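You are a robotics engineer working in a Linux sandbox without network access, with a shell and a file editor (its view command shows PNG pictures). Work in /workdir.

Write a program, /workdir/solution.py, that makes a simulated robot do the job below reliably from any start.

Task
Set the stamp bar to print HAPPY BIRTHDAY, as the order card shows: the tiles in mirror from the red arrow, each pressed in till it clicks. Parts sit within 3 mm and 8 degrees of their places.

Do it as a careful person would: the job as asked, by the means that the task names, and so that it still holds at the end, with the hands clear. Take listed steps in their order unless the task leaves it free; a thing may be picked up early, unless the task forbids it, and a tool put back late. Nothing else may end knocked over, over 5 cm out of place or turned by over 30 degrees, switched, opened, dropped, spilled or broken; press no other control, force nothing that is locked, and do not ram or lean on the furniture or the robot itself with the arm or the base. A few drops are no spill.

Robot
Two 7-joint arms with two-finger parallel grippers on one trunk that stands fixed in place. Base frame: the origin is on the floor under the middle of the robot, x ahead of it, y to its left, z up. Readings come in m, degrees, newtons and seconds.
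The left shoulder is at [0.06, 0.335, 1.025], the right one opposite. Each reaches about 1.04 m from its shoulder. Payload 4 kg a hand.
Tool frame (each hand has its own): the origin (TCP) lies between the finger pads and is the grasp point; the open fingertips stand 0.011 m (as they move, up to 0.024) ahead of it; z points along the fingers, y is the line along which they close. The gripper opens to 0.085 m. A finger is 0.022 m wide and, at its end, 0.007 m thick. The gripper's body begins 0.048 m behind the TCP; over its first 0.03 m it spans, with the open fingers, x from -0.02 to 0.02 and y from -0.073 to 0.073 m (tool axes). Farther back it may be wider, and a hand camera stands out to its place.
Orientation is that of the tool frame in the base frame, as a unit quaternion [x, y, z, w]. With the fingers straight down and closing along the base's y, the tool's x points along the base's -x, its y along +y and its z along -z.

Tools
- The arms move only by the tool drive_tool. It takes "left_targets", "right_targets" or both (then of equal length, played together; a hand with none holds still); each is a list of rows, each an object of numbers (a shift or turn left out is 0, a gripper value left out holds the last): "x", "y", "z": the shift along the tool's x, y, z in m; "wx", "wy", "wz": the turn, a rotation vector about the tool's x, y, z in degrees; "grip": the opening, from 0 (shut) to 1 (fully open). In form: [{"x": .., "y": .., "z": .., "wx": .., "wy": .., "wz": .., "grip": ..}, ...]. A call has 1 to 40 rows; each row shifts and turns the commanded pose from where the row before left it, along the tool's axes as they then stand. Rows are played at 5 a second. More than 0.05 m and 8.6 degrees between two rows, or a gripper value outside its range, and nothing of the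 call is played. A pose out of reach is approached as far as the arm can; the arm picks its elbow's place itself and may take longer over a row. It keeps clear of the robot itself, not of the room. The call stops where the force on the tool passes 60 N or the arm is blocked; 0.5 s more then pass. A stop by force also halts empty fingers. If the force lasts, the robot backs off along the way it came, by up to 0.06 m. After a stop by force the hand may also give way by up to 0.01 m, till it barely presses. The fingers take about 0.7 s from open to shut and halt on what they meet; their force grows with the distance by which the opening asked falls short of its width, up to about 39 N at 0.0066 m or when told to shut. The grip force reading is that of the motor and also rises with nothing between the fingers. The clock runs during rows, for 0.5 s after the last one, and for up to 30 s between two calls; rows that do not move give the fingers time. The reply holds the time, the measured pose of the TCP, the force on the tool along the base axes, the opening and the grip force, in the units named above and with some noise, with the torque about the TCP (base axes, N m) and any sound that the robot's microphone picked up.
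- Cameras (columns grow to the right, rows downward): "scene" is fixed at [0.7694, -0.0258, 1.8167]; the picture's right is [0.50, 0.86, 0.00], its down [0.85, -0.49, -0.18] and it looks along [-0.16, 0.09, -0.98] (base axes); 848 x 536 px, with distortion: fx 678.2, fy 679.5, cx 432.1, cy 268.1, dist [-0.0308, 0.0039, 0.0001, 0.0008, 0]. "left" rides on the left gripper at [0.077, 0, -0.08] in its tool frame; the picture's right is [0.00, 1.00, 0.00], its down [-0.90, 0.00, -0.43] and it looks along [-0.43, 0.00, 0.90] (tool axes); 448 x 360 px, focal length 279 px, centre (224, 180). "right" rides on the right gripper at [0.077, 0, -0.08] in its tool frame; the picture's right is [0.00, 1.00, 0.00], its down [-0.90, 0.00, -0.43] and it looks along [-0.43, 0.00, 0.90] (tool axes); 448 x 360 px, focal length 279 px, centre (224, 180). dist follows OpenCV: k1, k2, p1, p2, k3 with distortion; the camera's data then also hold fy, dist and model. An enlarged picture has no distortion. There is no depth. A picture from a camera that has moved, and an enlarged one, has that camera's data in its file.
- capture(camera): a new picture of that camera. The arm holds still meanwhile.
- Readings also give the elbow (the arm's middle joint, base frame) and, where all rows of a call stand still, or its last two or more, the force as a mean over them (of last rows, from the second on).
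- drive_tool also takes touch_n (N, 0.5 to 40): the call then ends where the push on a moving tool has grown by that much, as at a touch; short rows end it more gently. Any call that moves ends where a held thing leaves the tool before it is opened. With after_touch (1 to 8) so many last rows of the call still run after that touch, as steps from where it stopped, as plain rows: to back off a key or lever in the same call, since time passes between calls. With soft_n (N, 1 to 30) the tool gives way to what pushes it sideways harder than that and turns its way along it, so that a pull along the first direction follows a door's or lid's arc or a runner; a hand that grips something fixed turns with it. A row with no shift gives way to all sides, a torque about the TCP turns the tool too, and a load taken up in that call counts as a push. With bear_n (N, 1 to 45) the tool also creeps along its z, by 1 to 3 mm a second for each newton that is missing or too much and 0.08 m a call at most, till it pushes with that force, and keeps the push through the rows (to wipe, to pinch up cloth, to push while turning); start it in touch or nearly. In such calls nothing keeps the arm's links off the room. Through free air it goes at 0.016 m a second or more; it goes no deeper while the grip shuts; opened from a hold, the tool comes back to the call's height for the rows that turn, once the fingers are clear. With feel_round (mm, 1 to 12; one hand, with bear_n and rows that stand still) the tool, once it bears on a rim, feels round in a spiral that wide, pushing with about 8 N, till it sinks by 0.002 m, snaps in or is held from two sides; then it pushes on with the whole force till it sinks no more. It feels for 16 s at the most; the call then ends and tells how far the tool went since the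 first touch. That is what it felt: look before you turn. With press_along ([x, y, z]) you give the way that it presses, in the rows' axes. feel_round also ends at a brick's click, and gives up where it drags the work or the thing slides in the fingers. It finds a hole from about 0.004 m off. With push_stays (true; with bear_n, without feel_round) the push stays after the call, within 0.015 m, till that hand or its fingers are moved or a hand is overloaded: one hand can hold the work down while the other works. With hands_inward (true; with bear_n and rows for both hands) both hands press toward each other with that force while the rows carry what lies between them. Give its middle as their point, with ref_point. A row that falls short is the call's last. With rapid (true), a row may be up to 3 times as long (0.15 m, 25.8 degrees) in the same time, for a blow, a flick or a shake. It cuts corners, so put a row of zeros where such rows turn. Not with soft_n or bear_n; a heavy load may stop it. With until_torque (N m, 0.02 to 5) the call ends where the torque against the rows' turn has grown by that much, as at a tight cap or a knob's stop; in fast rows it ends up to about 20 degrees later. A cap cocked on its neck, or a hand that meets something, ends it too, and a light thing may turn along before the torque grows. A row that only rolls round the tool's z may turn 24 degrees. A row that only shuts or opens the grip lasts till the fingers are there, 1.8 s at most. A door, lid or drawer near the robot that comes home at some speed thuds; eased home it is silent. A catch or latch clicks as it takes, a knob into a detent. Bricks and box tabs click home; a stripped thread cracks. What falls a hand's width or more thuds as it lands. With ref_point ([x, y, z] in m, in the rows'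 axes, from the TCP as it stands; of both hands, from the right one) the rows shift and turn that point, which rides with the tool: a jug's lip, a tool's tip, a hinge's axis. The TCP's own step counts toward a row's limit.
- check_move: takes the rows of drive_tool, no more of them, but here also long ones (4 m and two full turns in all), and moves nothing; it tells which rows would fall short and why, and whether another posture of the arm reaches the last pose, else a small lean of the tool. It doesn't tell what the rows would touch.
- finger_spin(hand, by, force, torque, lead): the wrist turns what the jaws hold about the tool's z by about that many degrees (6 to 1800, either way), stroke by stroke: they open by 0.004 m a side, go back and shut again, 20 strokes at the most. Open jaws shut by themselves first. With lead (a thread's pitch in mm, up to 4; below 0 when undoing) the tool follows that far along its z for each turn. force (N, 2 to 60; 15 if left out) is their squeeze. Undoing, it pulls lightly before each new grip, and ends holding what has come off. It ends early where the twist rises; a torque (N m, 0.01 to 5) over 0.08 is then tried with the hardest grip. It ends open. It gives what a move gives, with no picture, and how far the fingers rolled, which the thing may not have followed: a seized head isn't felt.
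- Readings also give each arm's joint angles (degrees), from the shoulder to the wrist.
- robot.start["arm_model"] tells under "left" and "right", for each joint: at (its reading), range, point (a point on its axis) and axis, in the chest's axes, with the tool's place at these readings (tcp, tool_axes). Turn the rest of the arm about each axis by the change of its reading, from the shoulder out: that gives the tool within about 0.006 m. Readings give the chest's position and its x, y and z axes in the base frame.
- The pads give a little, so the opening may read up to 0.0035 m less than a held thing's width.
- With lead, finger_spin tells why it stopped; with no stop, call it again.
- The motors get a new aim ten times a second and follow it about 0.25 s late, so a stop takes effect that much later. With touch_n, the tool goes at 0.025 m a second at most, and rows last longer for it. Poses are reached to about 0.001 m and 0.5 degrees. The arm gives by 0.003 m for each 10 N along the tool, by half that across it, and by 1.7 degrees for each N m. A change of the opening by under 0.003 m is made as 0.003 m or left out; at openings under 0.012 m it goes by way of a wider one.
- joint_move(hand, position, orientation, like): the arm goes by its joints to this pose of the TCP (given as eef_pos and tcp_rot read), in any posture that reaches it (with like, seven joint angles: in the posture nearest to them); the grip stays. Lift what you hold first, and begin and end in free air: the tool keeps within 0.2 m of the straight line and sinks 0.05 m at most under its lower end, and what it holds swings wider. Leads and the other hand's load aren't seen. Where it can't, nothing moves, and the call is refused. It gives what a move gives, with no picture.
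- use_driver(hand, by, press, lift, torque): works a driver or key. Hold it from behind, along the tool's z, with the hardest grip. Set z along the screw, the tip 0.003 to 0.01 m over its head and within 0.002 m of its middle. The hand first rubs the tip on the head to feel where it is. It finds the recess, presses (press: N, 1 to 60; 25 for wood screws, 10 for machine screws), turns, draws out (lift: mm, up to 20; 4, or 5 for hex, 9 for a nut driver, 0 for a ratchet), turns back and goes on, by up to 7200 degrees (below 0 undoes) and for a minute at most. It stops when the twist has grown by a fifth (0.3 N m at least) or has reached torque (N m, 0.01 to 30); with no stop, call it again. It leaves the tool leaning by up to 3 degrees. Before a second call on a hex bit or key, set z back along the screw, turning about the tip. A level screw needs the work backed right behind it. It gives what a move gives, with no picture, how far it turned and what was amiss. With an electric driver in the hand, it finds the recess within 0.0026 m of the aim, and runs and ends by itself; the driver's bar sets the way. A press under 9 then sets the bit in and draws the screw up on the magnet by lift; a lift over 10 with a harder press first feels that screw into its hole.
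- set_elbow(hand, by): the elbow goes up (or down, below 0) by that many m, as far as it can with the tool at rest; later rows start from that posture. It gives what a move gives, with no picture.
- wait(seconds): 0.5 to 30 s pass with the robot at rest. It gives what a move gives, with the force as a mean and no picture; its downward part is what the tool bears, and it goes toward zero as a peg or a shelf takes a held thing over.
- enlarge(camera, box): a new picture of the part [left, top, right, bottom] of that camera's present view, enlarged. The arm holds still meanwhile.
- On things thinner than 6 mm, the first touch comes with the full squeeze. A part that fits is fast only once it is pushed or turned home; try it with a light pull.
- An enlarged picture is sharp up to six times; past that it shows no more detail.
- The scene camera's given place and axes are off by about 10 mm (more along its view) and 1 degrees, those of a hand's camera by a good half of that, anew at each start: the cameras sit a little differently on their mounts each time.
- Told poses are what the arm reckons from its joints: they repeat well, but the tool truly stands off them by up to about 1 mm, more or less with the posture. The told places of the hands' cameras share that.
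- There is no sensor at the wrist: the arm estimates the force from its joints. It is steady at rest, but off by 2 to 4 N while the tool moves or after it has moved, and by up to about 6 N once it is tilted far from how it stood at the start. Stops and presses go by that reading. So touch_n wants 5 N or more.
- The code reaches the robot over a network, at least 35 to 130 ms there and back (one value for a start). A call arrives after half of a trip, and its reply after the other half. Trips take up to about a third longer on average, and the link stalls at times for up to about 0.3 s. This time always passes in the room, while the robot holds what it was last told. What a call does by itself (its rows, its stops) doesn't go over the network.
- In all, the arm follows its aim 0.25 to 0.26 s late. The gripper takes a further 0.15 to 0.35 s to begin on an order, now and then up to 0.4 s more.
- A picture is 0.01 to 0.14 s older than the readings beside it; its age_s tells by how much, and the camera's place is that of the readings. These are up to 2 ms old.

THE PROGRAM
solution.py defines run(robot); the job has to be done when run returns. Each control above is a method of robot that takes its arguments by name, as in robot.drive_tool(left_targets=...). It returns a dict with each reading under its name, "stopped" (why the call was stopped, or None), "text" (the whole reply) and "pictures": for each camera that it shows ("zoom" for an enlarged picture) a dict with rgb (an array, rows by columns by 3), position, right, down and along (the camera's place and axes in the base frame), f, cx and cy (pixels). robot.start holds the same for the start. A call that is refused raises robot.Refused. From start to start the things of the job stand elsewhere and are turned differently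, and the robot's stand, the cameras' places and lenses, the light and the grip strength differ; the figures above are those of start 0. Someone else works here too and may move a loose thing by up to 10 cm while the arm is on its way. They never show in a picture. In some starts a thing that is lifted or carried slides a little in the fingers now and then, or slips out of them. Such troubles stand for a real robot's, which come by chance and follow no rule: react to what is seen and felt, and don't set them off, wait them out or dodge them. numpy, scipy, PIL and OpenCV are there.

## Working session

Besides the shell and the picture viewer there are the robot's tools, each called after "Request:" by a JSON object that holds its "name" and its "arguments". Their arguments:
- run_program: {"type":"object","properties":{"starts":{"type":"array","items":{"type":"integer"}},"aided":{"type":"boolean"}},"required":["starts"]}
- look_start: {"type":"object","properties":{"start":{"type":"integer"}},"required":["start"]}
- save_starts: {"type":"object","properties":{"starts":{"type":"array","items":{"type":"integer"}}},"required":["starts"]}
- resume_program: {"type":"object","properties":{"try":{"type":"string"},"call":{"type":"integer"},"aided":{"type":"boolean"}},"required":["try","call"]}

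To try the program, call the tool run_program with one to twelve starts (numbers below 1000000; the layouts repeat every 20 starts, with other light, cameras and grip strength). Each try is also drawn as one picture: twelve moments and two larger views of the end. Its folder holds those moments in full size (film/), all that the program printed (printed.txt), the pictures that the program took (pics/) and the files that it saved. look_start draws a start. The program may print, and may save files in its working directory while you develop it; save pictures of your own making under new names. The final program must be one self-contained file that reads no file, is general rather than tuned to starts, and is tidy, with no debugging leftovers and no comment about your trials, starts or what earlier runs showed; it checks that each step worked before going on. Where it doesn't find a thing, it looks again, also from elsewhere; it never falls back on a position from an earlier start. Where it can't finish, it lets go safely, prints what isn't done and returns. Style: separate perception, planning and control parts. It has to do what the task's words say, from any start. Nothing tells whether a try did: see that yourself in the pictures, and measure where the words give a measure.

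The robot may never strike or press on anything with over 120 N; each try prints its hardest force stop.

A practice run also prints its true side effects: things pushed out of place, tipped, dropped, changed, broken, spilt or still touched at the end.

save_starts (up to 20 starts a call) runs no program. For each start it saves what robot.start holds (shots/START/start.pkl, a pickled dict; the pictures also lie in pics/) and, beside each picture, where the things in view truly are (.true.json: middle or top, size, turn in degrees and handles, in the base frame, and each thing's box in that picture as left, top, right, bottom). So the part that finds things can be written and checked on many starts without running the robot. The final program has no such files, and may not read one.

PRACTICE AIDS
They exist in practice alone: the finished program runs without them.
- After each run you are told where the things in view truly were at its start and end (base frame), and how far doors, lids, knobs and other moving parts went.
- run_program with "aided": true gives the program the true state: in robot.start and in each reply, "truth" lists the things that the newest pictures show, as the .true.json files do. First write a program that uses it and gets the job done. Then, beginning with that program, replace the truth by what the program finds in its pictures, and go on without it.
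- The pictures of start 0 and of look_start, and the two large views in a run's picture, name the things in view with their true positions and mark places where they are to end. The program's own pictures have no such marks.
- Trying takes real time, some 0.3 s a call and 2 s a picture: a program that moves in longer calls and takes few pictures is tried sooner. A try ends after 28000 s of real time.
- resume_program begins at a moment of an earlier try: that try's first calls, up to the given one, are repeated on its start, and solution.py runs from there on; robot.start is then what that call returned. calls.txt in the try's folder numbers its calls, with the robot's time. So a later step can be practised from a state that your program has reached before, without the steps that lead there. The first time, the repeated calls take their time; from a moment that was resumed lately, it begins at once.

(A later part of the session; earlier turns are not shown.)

```bash
cd /workdir; cat src/40_scout.py src/14_table.py
```

```text
# =============================================================================
# The job: finding things
# =============================================================================

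STATIONS = [(0.34, 0.40, 10), (0.34, 0.16, 10), (0.52, 0.16, 30),       # x, y and pitch of the left hand
            (0.70, 0.16, 25), (0.70, 0.40, 25), (0.52, 0.40, 30)]
SECOND_LOOKS = [([-0.06, 0.0, -0.035], 0.0), ([-0.035, 0.055, -0.035], 1.0),    # shift of the tool, and its cost
                ([-0.035, -0.055, -0.035], 1.0), ([-0.06, 0.0, -0.09], 1.5),
                ([0.0, 0.0, -0.1], 4.0), ([0.03, 0.0, -0.02], 6.0)]


class Scout:
    """Takes the cameras round, and keeps what is known of the table up to date."""

    def __init__(self, arms, table):
        self.arms, self.table = arms, table
        self.outlooks = self.all_outlooks()

    # ---- the first survey

    def survey(self):
        arms, table = self.arms, self.table
        arms.move_both([pose_of([*hand.pose[:2, 3], SURVEY_Z], hand.pose[:3, :3]) for hand in arms.hands])
        arms.rest_both(unwind=True)
        scans = []
        for shift in (0.0, 0.04, -0.02):
            scans += self.scan(shift)
            table.bar = find_bar([view for view, _ in scans if abs(view.eye[1]) < 0.3], table.z - BAR_BOX[0, 2])
            if table.bar is not None:
                break
        else:
            raise Trouble("the stamp bar is nowhere to be seen")
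        table.cloud = with_tall_things_filled_in(merge_scans(scans, 0.012), table.z)
        for k, side in enumerate(SIDES):
            self.calibrate(arms.use(side), [view for view, _ in scans[k::2]])
        arms.rest()
        table.z = table.bar[2, 3] + BAR_BOX[0, 2] - 0.5 * MM
        table.cloud = with_tall_things_filled_in(merge_scans(scans, 0.005), table.z)
        table.drop_points(table.bar, BAR_BOX)
        self.find_tiles(scans)

    def scan(self, shift):
        """Both hands pass over the table; returns their stereo scans, the left hand's and the right's in turn."""
        hands, scans = self.arms.hands, []
        for x, y, pitch in STATIONS:
            triplets = [[] for _ in hands]
            for ahead, aside in ((0.0, 0.05), (0.045 if x < 0.6 else -0.045, 0.0), (0.0, 0.0)):
                self.arms.move_both([pose_of([x + ahead + shift, side * (y + aside + shift), SURVEY_Z],
                                             fingers_down(180.0, pitch)) for side in SIDES])
                for hand, views in zip(hands, triplets):
                    views.append(hand.view())
            scans += [(view, stereo_points(view, partners)) for *partners, view in triplets]
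        for k, hand in enumerate(hands):
            hand.camera.learn_cast([view for view, _ in scans[k::2]])
        self.arms.rest_both()
        return scans

    def calibrate(self, hand, survey_views):
        """Finds how the hand's camera really sits, from views of the bar and a touch on its top."""
        bar = self.table.bar
        sightings = [sighting for view in survey_views if (sighting := sight_bar(view, bar, True))]
        if sightings:
            bar = calibrate(hand.camera, sightings, bar)
        for tried, (yaw, distance) in enumerate([(180, 0.25), (100, 0.23), (270, 0.25), (330, 0.3), (30, 0.3)]):
            if tried >= 3 and len(sightings) >= 4:
                break
            try:
                self.arms.look_at(hand, carry(bar, SLOT_X[3:11, None] * X), [hand.side * yaw], distance)
            except Trouble:
                continue
            if sighting := sight_bar(hand.view(), bar, not sightings):
                sightings.append(sighting)
                bar = calibrate(hand.camera, sightings, bar)
        if len(sightings) < 3:
            raise Trouble(f"the {hand.name} camera does not see the bar well enough")
        self.table.bar = bar
        top = self.touch_bar(hand, sightings)
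        self.table.bar = calibrate(hand.camera, sightings, bar, top)

    def touch_bar(self, hand, sightings):
        """A point of the bar's top, felt with the fingertips on its two rails. Adds a close sighting."""
        bar, width, obstacles = self.table.bar, 2.0 * TILE_BODY[1, 1], Obstacles(self.table)
        tools = [bar @ pose_of([x, 0.0, FINGERTIP], fingers_down(yaw)) for x in SLOT_X[2:-2] for yaw in (0.0, 180.0)]
        tool = min(tools, key=lambda tool: effort(hand.side, tool) + np.linalg.norm(tool[:3, 3] - bar[:3, 3])
                   + abs(posture(hand.side, tool)[3] - hand.roll) / 300.0
                   + crowding(hand.side, [backed(tool, 0.025)], width, obstacles))
        self.arms.travel(hand, backed(tool, 0.025), opening=width, then=[tool])
        sighting = sight_bar(hand.view(), bar, False)
        if not sighting:
            return None
        sightings.append(sighting)
        touched = hand.feel_toward(backed(tool, -0.02), 6.0)
        top = carry(hand.pose, FINGERTIP * Z)
        hand.move(backed(tool, READY))
        return top if touched else None

    def find_tiles(self, scans):
        """Goes back to where the scans were taken, for a closer look at each raised pink spot."""
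        hands, table, looked = self.arms.hands, self.table, np.zeros((0, 3))
        for pair in reversed(list(zip(scans[::2], scans[1::2]))):
            spots = [table.unexplained(pink_spots(view, table.z)) for view, _ in pair]
            spots = [np.reshape([spot for spot in own if not table.shows_flat(spot)], (-1, 3)) for own in spots]
            spots = [own[(np.linalg.norm(own[:, None] - looked, axis=2) < 0.03).sum(axis=1) < 2] for own in spots]
            if any(map(len, spots)):
                self.arms.move_both([view.told @ inverse(hand.lens) for hand, (view, _) in zip(hands, pair)])
                for hand, own in zip(hands, spots):
                    looked = np.vstack([looked, self.read_spots(hand, own, lambda t: table.shows_flat(t.middle))])
        self.arms.rest_both()

    # ---- looking again

    def read_spots(self, hand, spots, is_false):
        """Enlarges the spots one by one and notes the tiles at them; returns the places looked at."""
        places, left = [], self.table.unexplained(spots)
        while len(left):
            place = left[np.linalg.norm(left - left[0], axis=1) < 0.03].mean(axis=0)
            places.append(place)
            for tile in tiles_in(hand.zoom_on(place, 0.10), self.table.z):
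                known = self.table.tile_at(tile.middle)
                if (tile.quality > known.quality and not known.checked) if known else not is_false(tile):
                    self.table.note_tile(tile)
            left = self.table.unexplained(left[1:][np.linalg.norm(left[1:] - place, axis=1) > 0.025])
        return np.reshape(places, (-1, 3))

    def look_over(self, place, yaws, distance=0.3):
        """Notes the tiles round a place, as seen at one of the yaws (of the left hand; the right's in mirror)."""
        place = np.append(place[:2], self.table.z + 0.015)
        busy = self.arms.busy
        hand = self.arms.use(busy.side if busy and busy.side * place[1] > -0.1 else np.copysign(1.0, place[1]))
        self.arms.look_at(hand, [place], [hand.side * yaw for yaw in yaws], distance)
        spots = np.vstack([place, pink_spots(hand.view(), self.table.z)])
        self.read_spots(hand, spots[np.linalg.norm(spots - place, axis=1) < 0.2], self.table.is_phantom)

    def all_outlooks(self):
        """Places all over the table with the yaws to look at them from, round after round."""
        for yaws in itertools.cycle([(0, 20, 340), (100, 80), (270, 250), (180, 200)]):
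            for k, y in enumerate((0.48, 0.28, 0.09, -0.09, -0.28, -0.48)):
                for x in (0.38, 0.58, 0.78)[::(-1) ** k]:
                    yield np.array([x, y]), yaws

    def search(self, found, places, looks):
        """Looks round the places from all sides, then further afield, until found() or for so many looks."""
        nearby = [(place, yaws) for place in places for yaws in ((180, 160, 200), (0, 30, 330), (90, 110), (270, 250))]
        for place, yaws in itertools.islice(itertools.chain(nearby, self.outlooks), looks):
            try:
                self.look_over(place, yaws)
            except Trouble:
                continue
            if found():
                return True
        return False

    def examine(self, hand, tile, grasp):
        """Looks at the tile from two sides, ending ready to take it; returns it as it is now known."""
        table, obstacles = self.table, Obstacles(self.table)
        ready = backed(tile.pose @ grasp.tool, READY)
        asides = [(ready @ pose_of(shift), cost) for shift, cost in SECOND_LOOKS]
        aside, _ = min(asides, key=lambda entry: entry[1] + strain(hand.side, entry[0])
                       + crowding(hand.side, [entry[0]], grasp.opening, obstacles))
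        self.arms.travel(hand, aside, grasp.opening, obstacles=obstacles)
        first = hand.zoom_on(tile.middle, 0.095)
        guesses = tiles_in(first, table.z)
        self.arms.travel(hand, ready, then=[tile.pose @ grasp.tool], obstacles=obstacles)
        second = hand.zoom_on(tile.middle, 0.085)
        found = triangulated([first, second], guesses, table.z)
        if not any(np.linalg.norm(t.middle - tile.middle) < 0.016 for t in found):
            found = triangulated([first, second], found + [tile] + tiles_in(second, table.z), table.z)
        table.forget(tile)
        for other in found:
            table.note_tile(other)
        seen = table.tile_at(tile.middle)
        if seen is None:
            table.phantoms.append(tile)
            raise Trouble("the tile is not where it was", tile.middle)
        return seen

    def follow_bar(self, view, confirm=False):
        """Corrects the bar's pose by a close view; tells whether the bar is about where it was."""
        table = self.table
        for along in (0.0, -5 * MM, 5 * MM):
            pose, found, share = fit_bar([view], table.bar @ pose_of(along * X), table.filled, slack=LEVEL_SLACK)
            if share > 0.72 and (not confirm or bar_confirmed(view, pose, table.filled, found)):
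                table.bar = pose
                return True
        return False

    def find_bar_again(self, hand, held=None):
        """Finds the bar after it has been moved."""
        table = self.table
        for yaw in (180, 100, 270, 20):
            try:
                self.arms.look_at(hand, carry(table.bar, SLOT_X[3:8, None] * X), [hand.side * yaw], 0.33, held)
            except Trouble:
                continue
            wide = hand.view()
            if held:
                wide.hide_tile(hand.pose @ inverse(held.tool))
            bar = self.bar_by_letters(hand, wide) if table.filled else find_bar([wide], table.bar[2, 3])
            if bar is not None:
                table.bar = bar
                table.tiles = [t for t in table.tiles if not any(table.sits_in(t, slot) for slot in table.filled)]
                return
        raise Trouble("the stamp bar is not where it was")

    def bar_by_letters(self, hand, wide):
        table = self.table
        spots, first = pink_spots(wide, table.z + 0.014), table.seat(min(table.filled))[:3, 3]
        spots = spots[np.argsort(np.linalg.norm(spots - first, axis=1))]
        for _ in range(8):
            if not len(spots):
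                break
            close = hand.zoom_on(spots[0], 0.11)
            bar = bar_from_tiles(wide, close, tiles_in(close, table.z + 0.012), table.filled, table.bar[2, 3])
            if bar is not None:
                return bar
            spots = spots[np.linalg.norm(spots - spots[0], axis=1) > 0.035]
        return None

    def proofread(self):
        """For each filled slot, how far its tile stands over its seat; None where the right letter is not seen."""
        table, heights = self.table, dict.fromkeys(self.table.filled)
        for yaws in ((180, 160, 200), (90, 270), (0, 30, 330)):
            for group in np.array_split(np.arange(len(TEXT)), 2):
                slots = [slot for slot in group if slot in heights and heights[slot] is None]
                if slots:
                    heights.update(self.read_slots(slots, yaws))
        return heights

    def read_slots(self, slots, yaws):
        table, heights = self.table, {}
        middle = np.mean([table.seat(slot)[:3, 3] for slot in slots], axis=0)
        hand = self.arms.busy or self.arms.use(np.copysign(1.0, middle[1]))
        try:
            self.arms.look_at(hand, [middle], [hand.side * yaw for yaw in yaws], 0.2)
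            if not self.follow_bar(hand.view(), confirm=True):
                self.find_bar_again(hand)
                return heights
        except Trouble:
            return heights
        for some in np.array_split(slots, -(-len(slots) // 4)):
            view = hand.zoom_on(np.mean([table.seat(slot)[:3, 3] for slot in some], axis=0), 0.11)
            self.follow_bar(view)
            heights.update({int(slot): height_in_slot(view, table.seat(slot), TEXT[slot]) for slot in some})
        return heights


def with_tall_things_filled_in(cloud, table_z):
    """Tall things show only in part from above, so each is taken for a full column."""
    heights = cloud[:, 2] - table_z
    low, tall, middling = cloud[heights <= 0.14], cloud[heights > 0.14], cloud[heights > 0.045, :2]
    tall = tall[cKDTree(tall[:, :2]).query_ball_point(tall[:, :2], 0.05, return_length=True) >= 20]
    if not len(tall):
        return low
    around = 0.012 * np.array([about(Z, turn)[:2, 0] for turn in range(0, 360, 60)])
    base = [middling[cKDTree(tall[:, :2]).query(middling)[0] < 0.04], (tall[:, None, :2] + around).reshape(-1, 2)]
    base = thinned(np.vstack(base), 0.012)
    levels = np.linspace(table_z + 0.02, max(np.percentile(tall[:, 2], 98) + 0.01, table_z + 0.28), 18)
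    return np.vstack([low, *(np.column_stack([base, np.full(len(base), z)]) for z in levels)])


TILE_POINTS = np.vstack([box_edge_samples(box, 3.0 * MM)[:, 0] for box in (TILE_BODY, TILE_FOOT, TILE_RELIEF)])
BAR_POINTS = np.array(list(itertools.product(np.linspace(*BAR_BOX[:, 0], 87), np.linspace(*BAR_BOX[:, 1], 7), [0.0])))


@dataclass
class Table:
    """What is known of the table and of the things on it."""
    z: float = TABLE_Z
    bar: np.ndarray = None
    filled: set = field(default_factory=set)
    tiles: list = field(default_factory=list)          # the loose ones
    cloud: np.ndarray = None                           # edge points of everything else
    phantoms: list = field(default_factory=list)       # sightings that a closer look did not bear out

    def seat(self, slot):
        return self.bar @ seat_in_bar(slot)

    def set_tiles(self):
        return [Tile(self.seat(slot), TEXT[slot]) for slot in self.filled]

    def drop_points(self, pose, box):
        self.cloud = self.cloud[box_distance(box, carry(inverse(pose), self.cloud)) > 14 * MM]

    def note_tile(self, tile):
        """Enters a sighting in place of the earlier ones of that tile."""
        if all(np.linalg.norm(tile.middle - other.middle) > 0.012 for other in self.set_tiles()):
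            self.tiles = [t for t in self.tiles if np.linalg.norm(t.middle - tile.middle) > 0.015] + [tile]
            for box in (TILE_BODY, TILE_FOOT):
                self.drop_points(tile.pose, box)

    def is_phantom(self, tile):
        alike = [np.linalg.norm(tile.middle - t.middle) < 0.008 and tile.letter == t.letter for t in self.phantoms]
        return sum(alike) >= 2

    def sits_in(self, tile, slot):
        """Whether the tile stands in its slot and only wants pressing."""
        distance, angle = gap_between(tile.pose, self.seat(slot))
        if TEXT[slot] in HALF_TURN_ALIKE:
            angle = min(angle, 180.0 - angle)
        return tile.letter == TEXT[slot] and distance < 3.7 * MM and angle < 8.0 and tile.tilt < 8.0

    def doubtful_tiles(self):
        """Loose tiles that may turn out to bear another letter than is known of them."""
        known = [tile.letter for tile in self.tiles + self.set_tiles()]
        return [tile for tile in self.tiles if tile.letter is None or not tile.checked and (
            tile.quality < 1.0 or known.count(tile.letter) > max(TEXT.count(tile.letter), 1))]

    def tile_at(self, point):
        near = [t for t in self.tiles if np.linalg.norm(t.middle - point) < 0.016]
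        return min(near, key=lambda t: np.linalg.norm(t.middle - point), default=None)

    def forget(self, tile):
        self.tiles = [t for t in self.tiles if t is not tile]

    def shows_flat(self, point):
        """Whether the survey found only flat things, such as the card's print, round the point."""
        heights = self.cloud[np.linalg.norm(self.cloud[:, :2] - point[:2], axis=1) < 0.01, 2] - self.z
        heights = heights[heights < 0.06]
        return len(heights) >= 5 and np.percentile(heights, 80) < 0.013

    def known_points(self, without=None, with_bar=True):
        """Points on the tiles and the bar."""
        tiles = [t for t in self.tiles if t is not without] + (self.set_tiles() if with_bar else [])
        bar = carry(self.bar, BAR_POINTS if with_bar else BAR_POINTS[:0])
        return np.vstack([bar, *(carry(t.pose, TILE_POINTS) for t in tiles)])

    def unexplained(self, spots):
        """The spots that no tile with a known letter accounts for."""
        known = np.reshape([t.middle for t in self.tiles + self.set_tiles() if t.letter], (-1, 3))
        return spots[~(np.linalg.norm(spots[:, None] - known, axis=2) < 0.021).any(axis=1)]
```

```bash
cd /workdir; cat src/41_setter.py dev/rec.py dev/x4.py dev/lib.py dev/build.py dev/ed.py
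```

```text
# =============================================================================
# The job: setting the tiles
# =============================================================================

OVER_SLOT = 0.024                              # from here a tile's foot clears the tiles already set
THROUGH_MOUTH = 4.2 * MM                       # a tile that is lower than this over its seat has entered the slot
PROUD = 1.2 * MM                               # one that is higher than this has not clicked
AIMS = np.array([0.0, -1.2, 1.2, 0.0, -2.4, 2.4]) * MM      # along the bar, for one try after another
TRIES_PER_SLOT, ROUNDS = 7, 4


class Setter:
    """Takes each tile to its slot and presses it home."""

    def __init__(self, robot):
        self.robot, self.table = robot, Table()
        self.arms = Arms(robot, self.table)
        self.scout = Scout(self.arms, self.table)
        self.tile = self.held = None           # the tile in the busy hand, and how it is held
        self.barred = []                       # (side, tool pose) where a hand has failed
        self.lost_at = []                      # places where a tile went missing and has not turned up

    # ---- the whole line

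    def set_line(self):
        self.scout.survey()
        for round_ in range(ROUNDS):
            for slot in range(len(TEXT)):
                self.fill(slot, looks=18 if round_ == 0 else 36)
            self.check_line()
            self.table.phantoms.clear()
            if not self.missing():
                return

    def missing(self):
        return [slot for slot in range(len(TEXT)) if slot not in self.table.filled]

    def fill(self, slot, looks):
        """Works on one slot until it is filled or there is nothing more to try; looks limits a search."""
        for _ in range(TRIES_PER_SLOT):
            try:
                if slot in self.table.filled or not self.advance(slot, looks):
                    return
            except (Trouble, self.robot.Refused) as trouble:
                print(f"slot {slot + 1} ({TEXT[slot]}): {trouble}")
                self.recover(getattr(trouble, "place", None))

    def check_line(self):
        """Reads the set line over; a slot whose tile is missing or stands proud is to be done again."""
        for slot, height in self.scout.proofread().items():
            if height is None or height > PROUD:
                print(f"slot {slot + 1} ({TEXT[slot]}) does not look right")
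                self.table.filled.discard(slot)
                self.table.note_tile(Tile(self.table.seat(slot), TEXT[slot], 1.2))

    def advance(self, slot, looks):
        """Brings a tile for the slot one step on; False if there is none to go for."""
        table, letter = self.table, TEXT[slot]

        def candidates():
            return [tile for tile in table.tiles if tile.letter == letter] or table.doubtful_tiles()

        if not candidates() and not self.scout.search(candidates, self.lost_at[::-1], looks + 4 * len(self.lost_at)):
            return False
        plans = [(plan, tile) for tile in candidates() if (plan := self.plan(tile, slot))]
        if not plans:
            return False
        plan, tile = min(plans, key=lambda entry: entry[0].cost - 100.0 * table.sits_in(entry[1], slot))
        with self.barring(plan.side, tile.pose @ plan.grasp.tool):
            tile = self.scout.examine(self.arms.use(plan.side), tile, plan.grasp)
        if table.sits_in(tile, slot):
            self.press_home(self.arms.busy, tile, slot)
        elif tile.letter in (letter, None) and (plan := self.plan(tile, slot, stay=1.5)):
            with self.barring(plan.side, tile.pose @ plan.grasp.tool):
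                self.pick_up(self.arms.use(plan.side), tile, plan.grasp)
            self.deliver(self.arms.busy, plan.goal, slot if tile.letter else None)
        return True

    def plan(self, tile, slot, stay=0.4):
        """stay is what it is worth to go on with the hand that is busy."""
        planner = Planner(self.table, tile, slot if tile.letter == TEXT[slot] else None, self.barred)
        return planner.plan({hand.side: (hand.pose, stay * (hand is not self.arms.busy)) for hand in self.arms.hands})

    @contextlib.contextmanager
    def barring(self, side, tool):
        """If the step fails, later plans keep away from that pose."""
        try:
            yield
        except Trouble:
            self.barred.append((side, tool))
            raise

    # ---- taking a tile

    def pick_up(self, hand, tile, grasp):
        tool = tile.pose @ grasp.tool
        distance, angle = gap_between(hand.pose, backed(tool, READY))
        if distance > 0.02 or angle > 15.0:
            self.arms.travel(hand, backed(tool, READY), grasp.opening, then=[tool])
            view = hand.zoom_on(tile.middle, 0.085)
            seen = settle_tile([view], tile.pose, tile.letter, slack=(0.5 * MM,) * 3 + (0.01,) * 3)
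            if seen is None or np.linalg.norm(seen.middle - tile.middle) > 4 * MM:
                self.table.forget(tile)
                raise Trouble("the tile is not where it was", tile.middle)
            tile.pose, tool = seen.pose, shifted(tool, seen.middle - tile.middle)
        hand.follow(leg(hand.pose, backed(tool, 0.6 * READY)), grasp.opening)
        hand.feel_toward(tool, 10.0)
        self.table.forget(tile)
        arrived = gap_between(hand.pose, tool)[0] < 3 * MM
        if arrived:
            hand.grip(0.0)
        if not arrived or abs(hand.opening - grasp.width) > 2.5 * MM:
            what = f"shut to {hand.opening / MM:.1f} mm" if arrived else "met something on their way down"
            hand.let_go(max(grasp.opening, hand.opening + 4 * MM * arrived))
            raise Trouble(f"the fingers {what}", tile.middle)
        self.tile, self.held = tile, Grasp(inverse(tile.pose) @ hand.pose, grasp.width)
        hand.follow(list(approach(hand.pose)[3:]))
        self.check_hold(hand)

    def check_hold(self, hand):
        if hand.opening < TILE_BODY[1, 0]:
            raise Trouble("the tile has left the fingers")

    def look_in_hand(self, hand):
        """Corrects how the tile is held by a look at it; tells whether it has slid much."""
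        self.check_hold(hand)
        view = hand.zoom_on(carry(hand.pose @ inverse(self.held.tool), TILE_MIDDLE), 0.06)
        seen = grasp_seen(view, hand.pose, self.held.tool, self.tile.letter)
        if seen is None:
            return False
        distance, angle = gap_between(inverse(seen), inverse(self.held.tool))
        self.held = Grasp(seen, self.held.width)
        return distance > 2.5 * MM or angle > 6.0

    def look_at_slot(self, hand, slot, confirm):
        view = hand.zoom_on(carry(self.table.seat(slot), -SEATED_Z * Z) + 0.02 * hand.pose[:3, 0], 0.13)
        view.hide_tile(hand.pose @ inverse(self.held.tool))
        return self.scout.follow_bar(view, confirm)

    # ---- putting it in its place

    def deliver(self, hand, goal, slot):
        """Takes the held tile to the goal, or to the best one that is left if that will not do."""
        bar_is_sure = False
        for _ in range(5):
            if goal is None:
                plan = Planner(self.table, self.tile, slot, self.barred).plan_held(hand.side, self.held)
                if plan is None:
                    break
                goal = plan.goal
            if self.hover_over(hand, goal):
                if goal.slot is None:
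                    return self.put_down(hand, goal)
                if self.look_at_slot(hand, goal.slot, confirm=not bar_is_sure):
                    return self.seat(hand, goal)
                self.scout.find_bar_again(hand, self.held)
                bar_is_sure = True
            goal = None
        raise Trouble("there is no place for the tile in hand")

    def hover_over(self, hand, goal):
        """Carries the tile to just over the goal; tells whether it got there, held as before."""
        tool = goal.place(self.table) @ self.held.tool
        try:
            self.arms.travel(hand, hovering(tool, goal.slot is not None), held=self.held, then=[tool])
        except Trouble:
            self.check_hold(hand)
            self.barred.append((hand.side, tool))
            return False
        return not self.look_in_hand(hand)

    def seat(self, hand, goal):
        table, slot, heard = self.table, goal.slot, hand.clicks
        for aim in AIMS:
            hand.move(shifted(goal.place(table) @ self.held.tool, OVER_SLOT * Z))
            self.look_in_hand(hand)
            self.look_at_slot(hand, slot, confirm=False)
            tool = shifted(goal.place(table) @ self.held.tool, aim * table.bar[:3, 0])
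            hand.follow(wriggle(tool), touch_n=13.0)
            self.check_hold(hand)
            if hand.clicks == heard and hand.pose[2, 3] - tool[2, 3] < THROUGH_MOUTH:
                hand.press()
            height = hand.pose[2, 3] - tool[2, 3]
            if hand.clicks > heard or height < 2.5 * MM:
                break
            hand.follow([shifted(hand.pose, 0.016 * Z)])
        else:
            self.barred.append((hand.side, tool))
            raise Trouble("the tile does not go into its slot")
        tile = self.release(hand)
        view = hand.zoom_on(tile.middle + 0.015 * hand.pose[:3, 0], 0.10)
        if hand.clicks > heard:
            table.filled.add(slot)
            self.scout.follow_bar(view)
        else:
            table.note_tile(tile)

    def put_down(self, hand, goal):
        tool = goal.pose @ self.held.tool
        hand.move(shifted(tool, 0.01 * Z))
        hand.feel_toward(shifted(tool, -2 * MM * Z), 6.0)
        self.check_hold(hand)
        if hand.pose[2, 3] - tool[2, 3] > 6 * MM:
            self.barred.append((hand.side, tool))
            hand.follow([shifted(hand.pose, HOVER * Z)])
            raise Trouble("the spot for the tile is not free")
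        self.table.note_tile(self.release(hand))

    def release(self, hand):
        """Lets go of the held tile and backs off; returns the tile as it was left."""
        tile = Tile(hand.pose @ inverse(self.held.tool), self.tile.letter, self.tile.quality, checked=True)
        opening, self.tile, self.held = self.held.opening, None, None
        hand.let_go(opening)
        return tile

    def press_home(self, hand, tile, slot):
        """Presses a tile that stands in its slot with the shut fingers."""
        table, obstacles = self.table, Obstacles(self.table, without=tile, with_bar=False)
        tools = [table.seat(slot) @ pose_of((FINGERTIP + 4 * MM) * Z, fingers_down(yaw)) for yaw in range(0, 360, 90)]
        tool = min(tools, key=lambda tool: effort(hand.side, tool) + gap_between(tool, hand.pose)[1] / 300.0
                   + crowding(hand.side, [tool], 0.0, obstacles))
        self.arms.travel(hand, backed(tool, 0.015), opening=0.0, then=[tool])
        hand.feel_toward(backed(tool, -5 * MM), 6.0)
        clicked = hand.press()
        hand.move(backed(tool, 0.02), opening=0.0)
        hand.grip(0.04)
        height = height_in_slot(hand.zoom_on(tile.middle, 0.085), table.seat(slot), TEXT[slot])
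        if not clicked and (height is None or height > 1.5 * PROUD):
            raise Trouble("the tile does not click")
        table.forget(tile)
        table.filled.add(slot)

    # ---- when something has gone wrong

    def recover(self, place):
        """Leaves the hand empty and finds out how things lie now."""
        hand = self.arms.busy
        if self.held is not None:
            place = self.empty_hand(hand)
        if place is not None:
            count = len(self.table.tiles)
            if not self.scout.search(lambda: len(self.table.tiles) > count, [place], 2):
                self.lost_at.append(place)

    def empty_hand(self, hand):
        """Sets the held tile down; returns where to look for it if it may not be where it was meant to go."""
        if hand.opening > TILE_BODY[1, 0]:
            try:
                return self.deliver(hand, None, None)
            except Trouble as trouble:
                print(f"setting the tile aside: {trouble}")
        if hand.opening > TILE_BODY[1, 0]:
            hand.feel_toward(shifted(hand.pose, (self.table.z + 0.02 - hand.pose[2, 3]) * Z), 6.0)
        return self.release(hand).middle

    def stand_clear(self):
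        if self.held is not None:
            self.empty_hand(self.arms.busy)
        self.arms.rest()


def run(robot):
    setter = Setter(robot)
    for step in (setter.set_line, setter.stand_clear):
        try:
            step()
        except (Trouble, robot.Refused) as trouble:
            print(f"Gave up: {trouble}")
    missing = ", ".join(f"{TEXT[slot]} in slot {slot + 1}" for slot in setter.missing())
    print(f"Not done: {missing}" if missing else "The bar is set: every tile has been pressed home.")
# ---- dev recorder
import pickle, time, builtins, traceback
_T=[0.0]
def log(*a):
    with open('log.txt','a') as f: builtins.print(f'[{_T[0]:.0f}]',*a,file=f)
np.set_printoptions(precision=4,suppress=True,linewidth=170)
class Rec:
    def __init__(s,robot):
        s._r=robot; s.start=robot.start; s.Refused=robot.Refused; s.n=0; s.truth=robot.start.get('truth')
        s._save('start',{},robot.start)
    def _save(s,name,kw,r):
        r=dict(r); r['pictures']={k:{**v,'rgb':cv2.imencode('.png',np.asarray(v['rgb']))[1]} for k,v in (r.get('pictures') or {}).items() if k!='scene'}
        with open(f'rec{s.n//150}.pkl','ab') as f: pickle.dump((name,kw,r),f)
    def __getattr__(s,name):
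        def call(**kw):
            r=getattr(s._r,name)(**kw); s.n+=1; s._save(name,kw,r); _T[0]=r.get('t',_T[0])
            if name=='drive_tool':
                extra=[l[:150] for l in r['text'].split('\n') if not l.startswith(('left_','right_','chest','t:','truth','left joints','right joints'))]
                extra=[l.split(':')[0]+' touch' if 'changed by as much' in l else l for l in extra]
                if extra: log('  #',s.n,kw.get('touch_n',''),extra)
            if name=='check_move' and 'fall short' in r['text']: log('  #',s.n,r['text'][:200])
            return r
        return call
# ---- dev tracing
def _yaw(p): return round(float(np.degrees(np.arctan2(p[1,0],p[0,0]))))
def _t(t): return f'{t.letter}:{t.quality:.2f}{t.middle.round(3)}y{_yaw(t.pose)}t{t.tilt:.0f}' if t else None
def _g(g):
    p=inverse(g.tool); return f'{(p[:3,3]*1000).round(1)} p{np.degrees(np.arctan2(p[0,2],-p[2,2])):.0f} w{g.width*1000:.0f}'
def _wrap(cls,name,before=None,after=None):
    f=getattr(cls,name) if cls else globals()[name]
    def g(*a,**k):
        if before: before(*a,**k)
        c=time.process_time(); r=f(*a,**k)
        if after: after(r,time.process_time()-c,*a,**k)
        return r
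    setattr(cls,name,g) if cls else globals().__setitem__(name,g)
_R=[None]; _t0=time.time()
def _dump(s,name):
    T=s.table; pickle.dump(dict(bar=T.bar,z=T.z,cloud=T.cloud,filled=set(T.filled),tiles=[(x.pose,x.letter,x.quality) for x in T.tiles],cams=[(h.camera.mount,h.camera.cast) for h in s.arms.hands],n=_R[0].n),open(name,'wb'))
def _surveyed(r,c,s):
    _dump(s,'state.pkl'); log('SURVEY call',_R[0].n,'real',round(time.time()-_t0),'cpu',round(c),'bar',s.table.bar[:3,3],_yaw(s.table.bar),len(s.table.tiles),' '.join(map(_t,s.table.tiles)))
    for h in s.arms.hands: log(' mount',(h.camera.mount[:3,3]*1000).round(1),np.degrees(rotation_vector(h.camera.mount[:3,:3])).round(2),h.camera.cast)
_wrap(Scout,'survey',after=_surveyed)
_wrap(Scout,'calibrate',after=lambda r,c,s,h,v:log(' calibrated',h.name,s.table.bar[:3,3],np.degrees(s.table.bar[:2,2]).round(2)))
_wrap(Setter,'advance',before=lambda s,slot,looks:log('ADVANCE',slot,TEXT[slot],'call',_R[0].n))
_wrap(Setter,'plan',after=lambda p,c,s,t,slot,**k:log(' plan',_t(t),p and f'side {p.side:.0f} cost {p.cost:.1f} {"slot" if p.goal.slot is not None else "PARK "+str(p.goal.pose[:2,3].round(3))} {_g(p.grasp)} tilt {tilt_of(t.pose@p.grasp.tool):.0f}/{tilt_of(p.goal.place(s.table)@p.grasp.tool):.0f}',f'cpu {c:.1f}'))
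_wrap(Scout,'examine',after=lambda r,c,*a:log(' examined',_t(r),'call',_R[0].n))
_wrap(Setter,'pick_up',after=lambda r,c,s,h,*a:log(' picked',_g(s.held),h.opening))
_wrap(None,'grasp_seen',after=lambda r,c,*a:log('  in hand',_R[0].n,'NOT SEEN' if r is None else _g(Grasp(r,0))))
_B=[None]
_wrap(Scout,'follow_bar',before=lambda s,*a,**k:_B.__setitem__(0,s.table.bar),after=lambda r,c,s,*a,**k:log('  bar',_R[0].n,((inverse(_B[0])@s.table.bar)[:3,3]*1000).round(1) if r else 'NOT SEEN'))
_S=[None]
def _height(h): 
    s=_S[0]
    return s.held and min(((inverse(s.table.seat(k))@h.pose@inverse(s.held.tool))[:3,3]*1000 for k in range(14)),key=np.linalg.norm).round(1)
_wrap(Hand,'follow',after=lambda r,c,h,path,*a,**k:k.get('touch_n',0)>=13 and log('  wriggle' if k['touch_n']==13 else '  press',_R[0].n,_height(h),'clicks',h.clicks))
_wrap(Setter,'put_down',after=lambda r,c,s,h,g:log(' put down',_t(s.table.tiles[-1])))
_wrap(Setter,'press_home',before=lambda *a:log(' PRESS HOME'))
_wrap(Scout,'find_bar_again',before=lambda *a:log(' FIND BAR AGAIN'))
_wrap(Scout,'look_over',after=lambda r,c,s,place,yaws,*a:log(' looked over',np.round(place,3),yaws,'call',_R[0].n,''.join(t.letter or '?' for t in s.table.tiles)))
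_wrap(Scout,'proofread',after=lambda r,c,s:log('PROOF',_R[0].n,{k:v if v is None else round(float(v)*1000,1) for k,v in r.items()}))
_wrap(Setter,'__init__',after=lambda r,c,s,robot:_S.__setitem__(0,s))
_wrap(Setter,'recover',before=lambda s,place:_dump(s,f'state{_R[0].n}.pkl'))
def print(*a): log('PRINT',*a,'call',_R[0].n); builtins.print(*a)
_run=run
def run(robot):
    _R[0]=Rec(robot)
    try: _run(_R[0])
    except Exception: log(traceback.format_exc()); raise
    finally: log('END real',round(time.time()-_t0),'cpu',round(time.process_time()))
import glob,sys,pickle,time,os
sys.path.insert(0,'/workdir/dev')
from mont import mont
for f in sorted(glob.glob('/workdir/src/*.py')): exec(compile(open(f).read(),f,'exec'))
np.set_printoptions(precision=4,suppress=True,linewidth=170)
def load_survey(path):
    d=pickle.load(open(path,'rb')); cams={h:Camera() for h in HANDS}; V=[]
    for w in d['views']:
        w['rgb']=cv2.imdecode(w['png'],1); v=View(w,cams[w['hand']]); v.tag=w['tag']; v.hand=w['hand']; v.truth=w.get('truth'); V.append(v)
    for h in HANDS: cams[h].learn_cast([v for v in V if v.hand==h and v.tag=='ref'])
    return d,cams,V
def draw(view,items,scale=1):
    im=cv2.resize(np.ascontiguousarray(view.rgb[...,::-1]),None,fx=scale,fy=scale)
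    for model,pose,txt in items:
        e=model(carry(inverse(pose),view.eye)).moved(pose)
        for p,k in zip((view.project(e.points)+.5)*scale-.5,e.kind):
            if abs(p).max()<5000: cv2.circle(im,tuple(np.round(p*16).astype(int)),10,[(0,255,0),(0,255,255),(255,100,0)][k],-1,cv2.LINE_AA,4)
        if txt: cv2.putText(im,txt,tuple(np.clip((view.project(pose[:3,3])*scale+[-50,-60]).astype(int),14,[300*scale,350*scale])),0,.6,(255,255,0),2)
    return im
def yaw_of(p): return np.degrees(np.arctan2(p[1,0],p[0,0]))
def load_rec(run):
    out=[]
    for f in sorted(glob.glob(run+'/rec*.pkl'),key=lambda f:int(f.split('rec')[-1][:-4])):
        with open(f,'rb') as fh:
            while True:
                try: out.append(pickle.load(fh))
                except EOFError: break
    return out
def decoded(r):
    r=dict(r); r['pictures']={k:{**v,'rgb':cv2.imdecode(v['rgb'],1)} for k,v in r['pictures'].items()}; return r
class Done(BaseException): pass
class Replay:
    class Refused(Exception): pass
    def __init__(s,run,stop=10**9): s.rec=load_rec(run); s.start=decoded(s.rec[0][2]); s.n=0; s.stop=stop
    def __getattr__(s,name):
        def call(**kw):
            if s.n+1>=min(len(s.rec),s.stop+1): raise Done('end')
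            if s.rec[s.n+1][0]!=name: raise Done(f'diverged at {s.n+1}: {name} vs {s.rec[s.n+1][0]}')
            s.n+=1; return decoded(s.rec[s.n][2])
        return call
def views_of(run,cams=None):
    """{call number: View}; fresh cameras unless given"""
    cams=cams or {h:Camera() for h in HANDS}; V={}
    for n,(name,kw,r) in enumerate(load_rec(run)):
        if name=='enlarge':
            v=View(decoded(r)['pictures']['zoom'],cams[kw['camera']]); v.hand=kw['camera']; v.n=n; v.truth=r.get('truth'); v.wide=v.f<300; V[n]=v
    return cams,V
def map_of(T,lo=(.44,-.42),hi=(.88,.58),px=1700,zmax=.03,marks=()):
    im=np.zeros((int((hi[0]-lo[0])*px),int((hi[1]-lo[1])*px),3),np.uint8)
    uv=lambda p:(int((hi[1]-p[1])*px),int((hi[0]-p[0])*px))
    P=T.cloud[T.cloud[:,2]>T.z+.004]; P=P[np.argsort(P[:,2])]
    col=cv2.applyColorMap(np.clip((P[:,2]-T.z)/zmax*255,0,255).astype(np.uint8)[:,None],cv2.COLORMAP_JET)[:,0]
    for p,c in zip(P,col): cv2.circle(im,uv(p),1,tuple(int(x) for x in c),-1)
    for t in T.tiles+T.set_tiles():
        cv2.polylines(im,[cv2.convexHull(np.array([uv(p) for p in carry(t.pose,TILE_CORNERS)]))],True,(255,255,255),1); cv2.putText(im,t.letter or '?',tuple(np.array(uv(t.middle))+[-5,5]),0,.5,(255,255,255),1)
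    cv2.polylines(im,[cv2.convexHull(np.array([uv(p) for p in carry(T.bar,corners(BAR_BOX))]))],True,(255,255,255),1)
    for m in marks: cv2.circle(im,uv(m),6,(255,0,255),1)
    return im
"""build.py [extra.py ...]: src/*.py (+ dev extras) -> solution.py"""
import glob,sys
s=''.join(open(f).read() for f in sorted(glob.glob('/workdir/src/*.py')))
for f in sys.argv[1:]: s+='\n'+open(f).read()
open('/workdir/solution.py','w').write(s.rstrip()+'\n')
compile(s,'solution.py','exec'); print(len(s.split('\n')),'lines')
def sub(f,old,new,n=1):
    f='/workdir/'+f; s=open(f).read(); assert s.count(old)>=1,(f,old); open(f,'w').write(s.replace(old,new) if n==0 else s.replace(old,new,n))
def between(f,a,b,new):
    f='/workdir/'+f; s=open(f).read(); i=s.index(a); j=s.index(b,i) if b else len(s); open(f,'w').write(s[:i]+new+s[j:])
```

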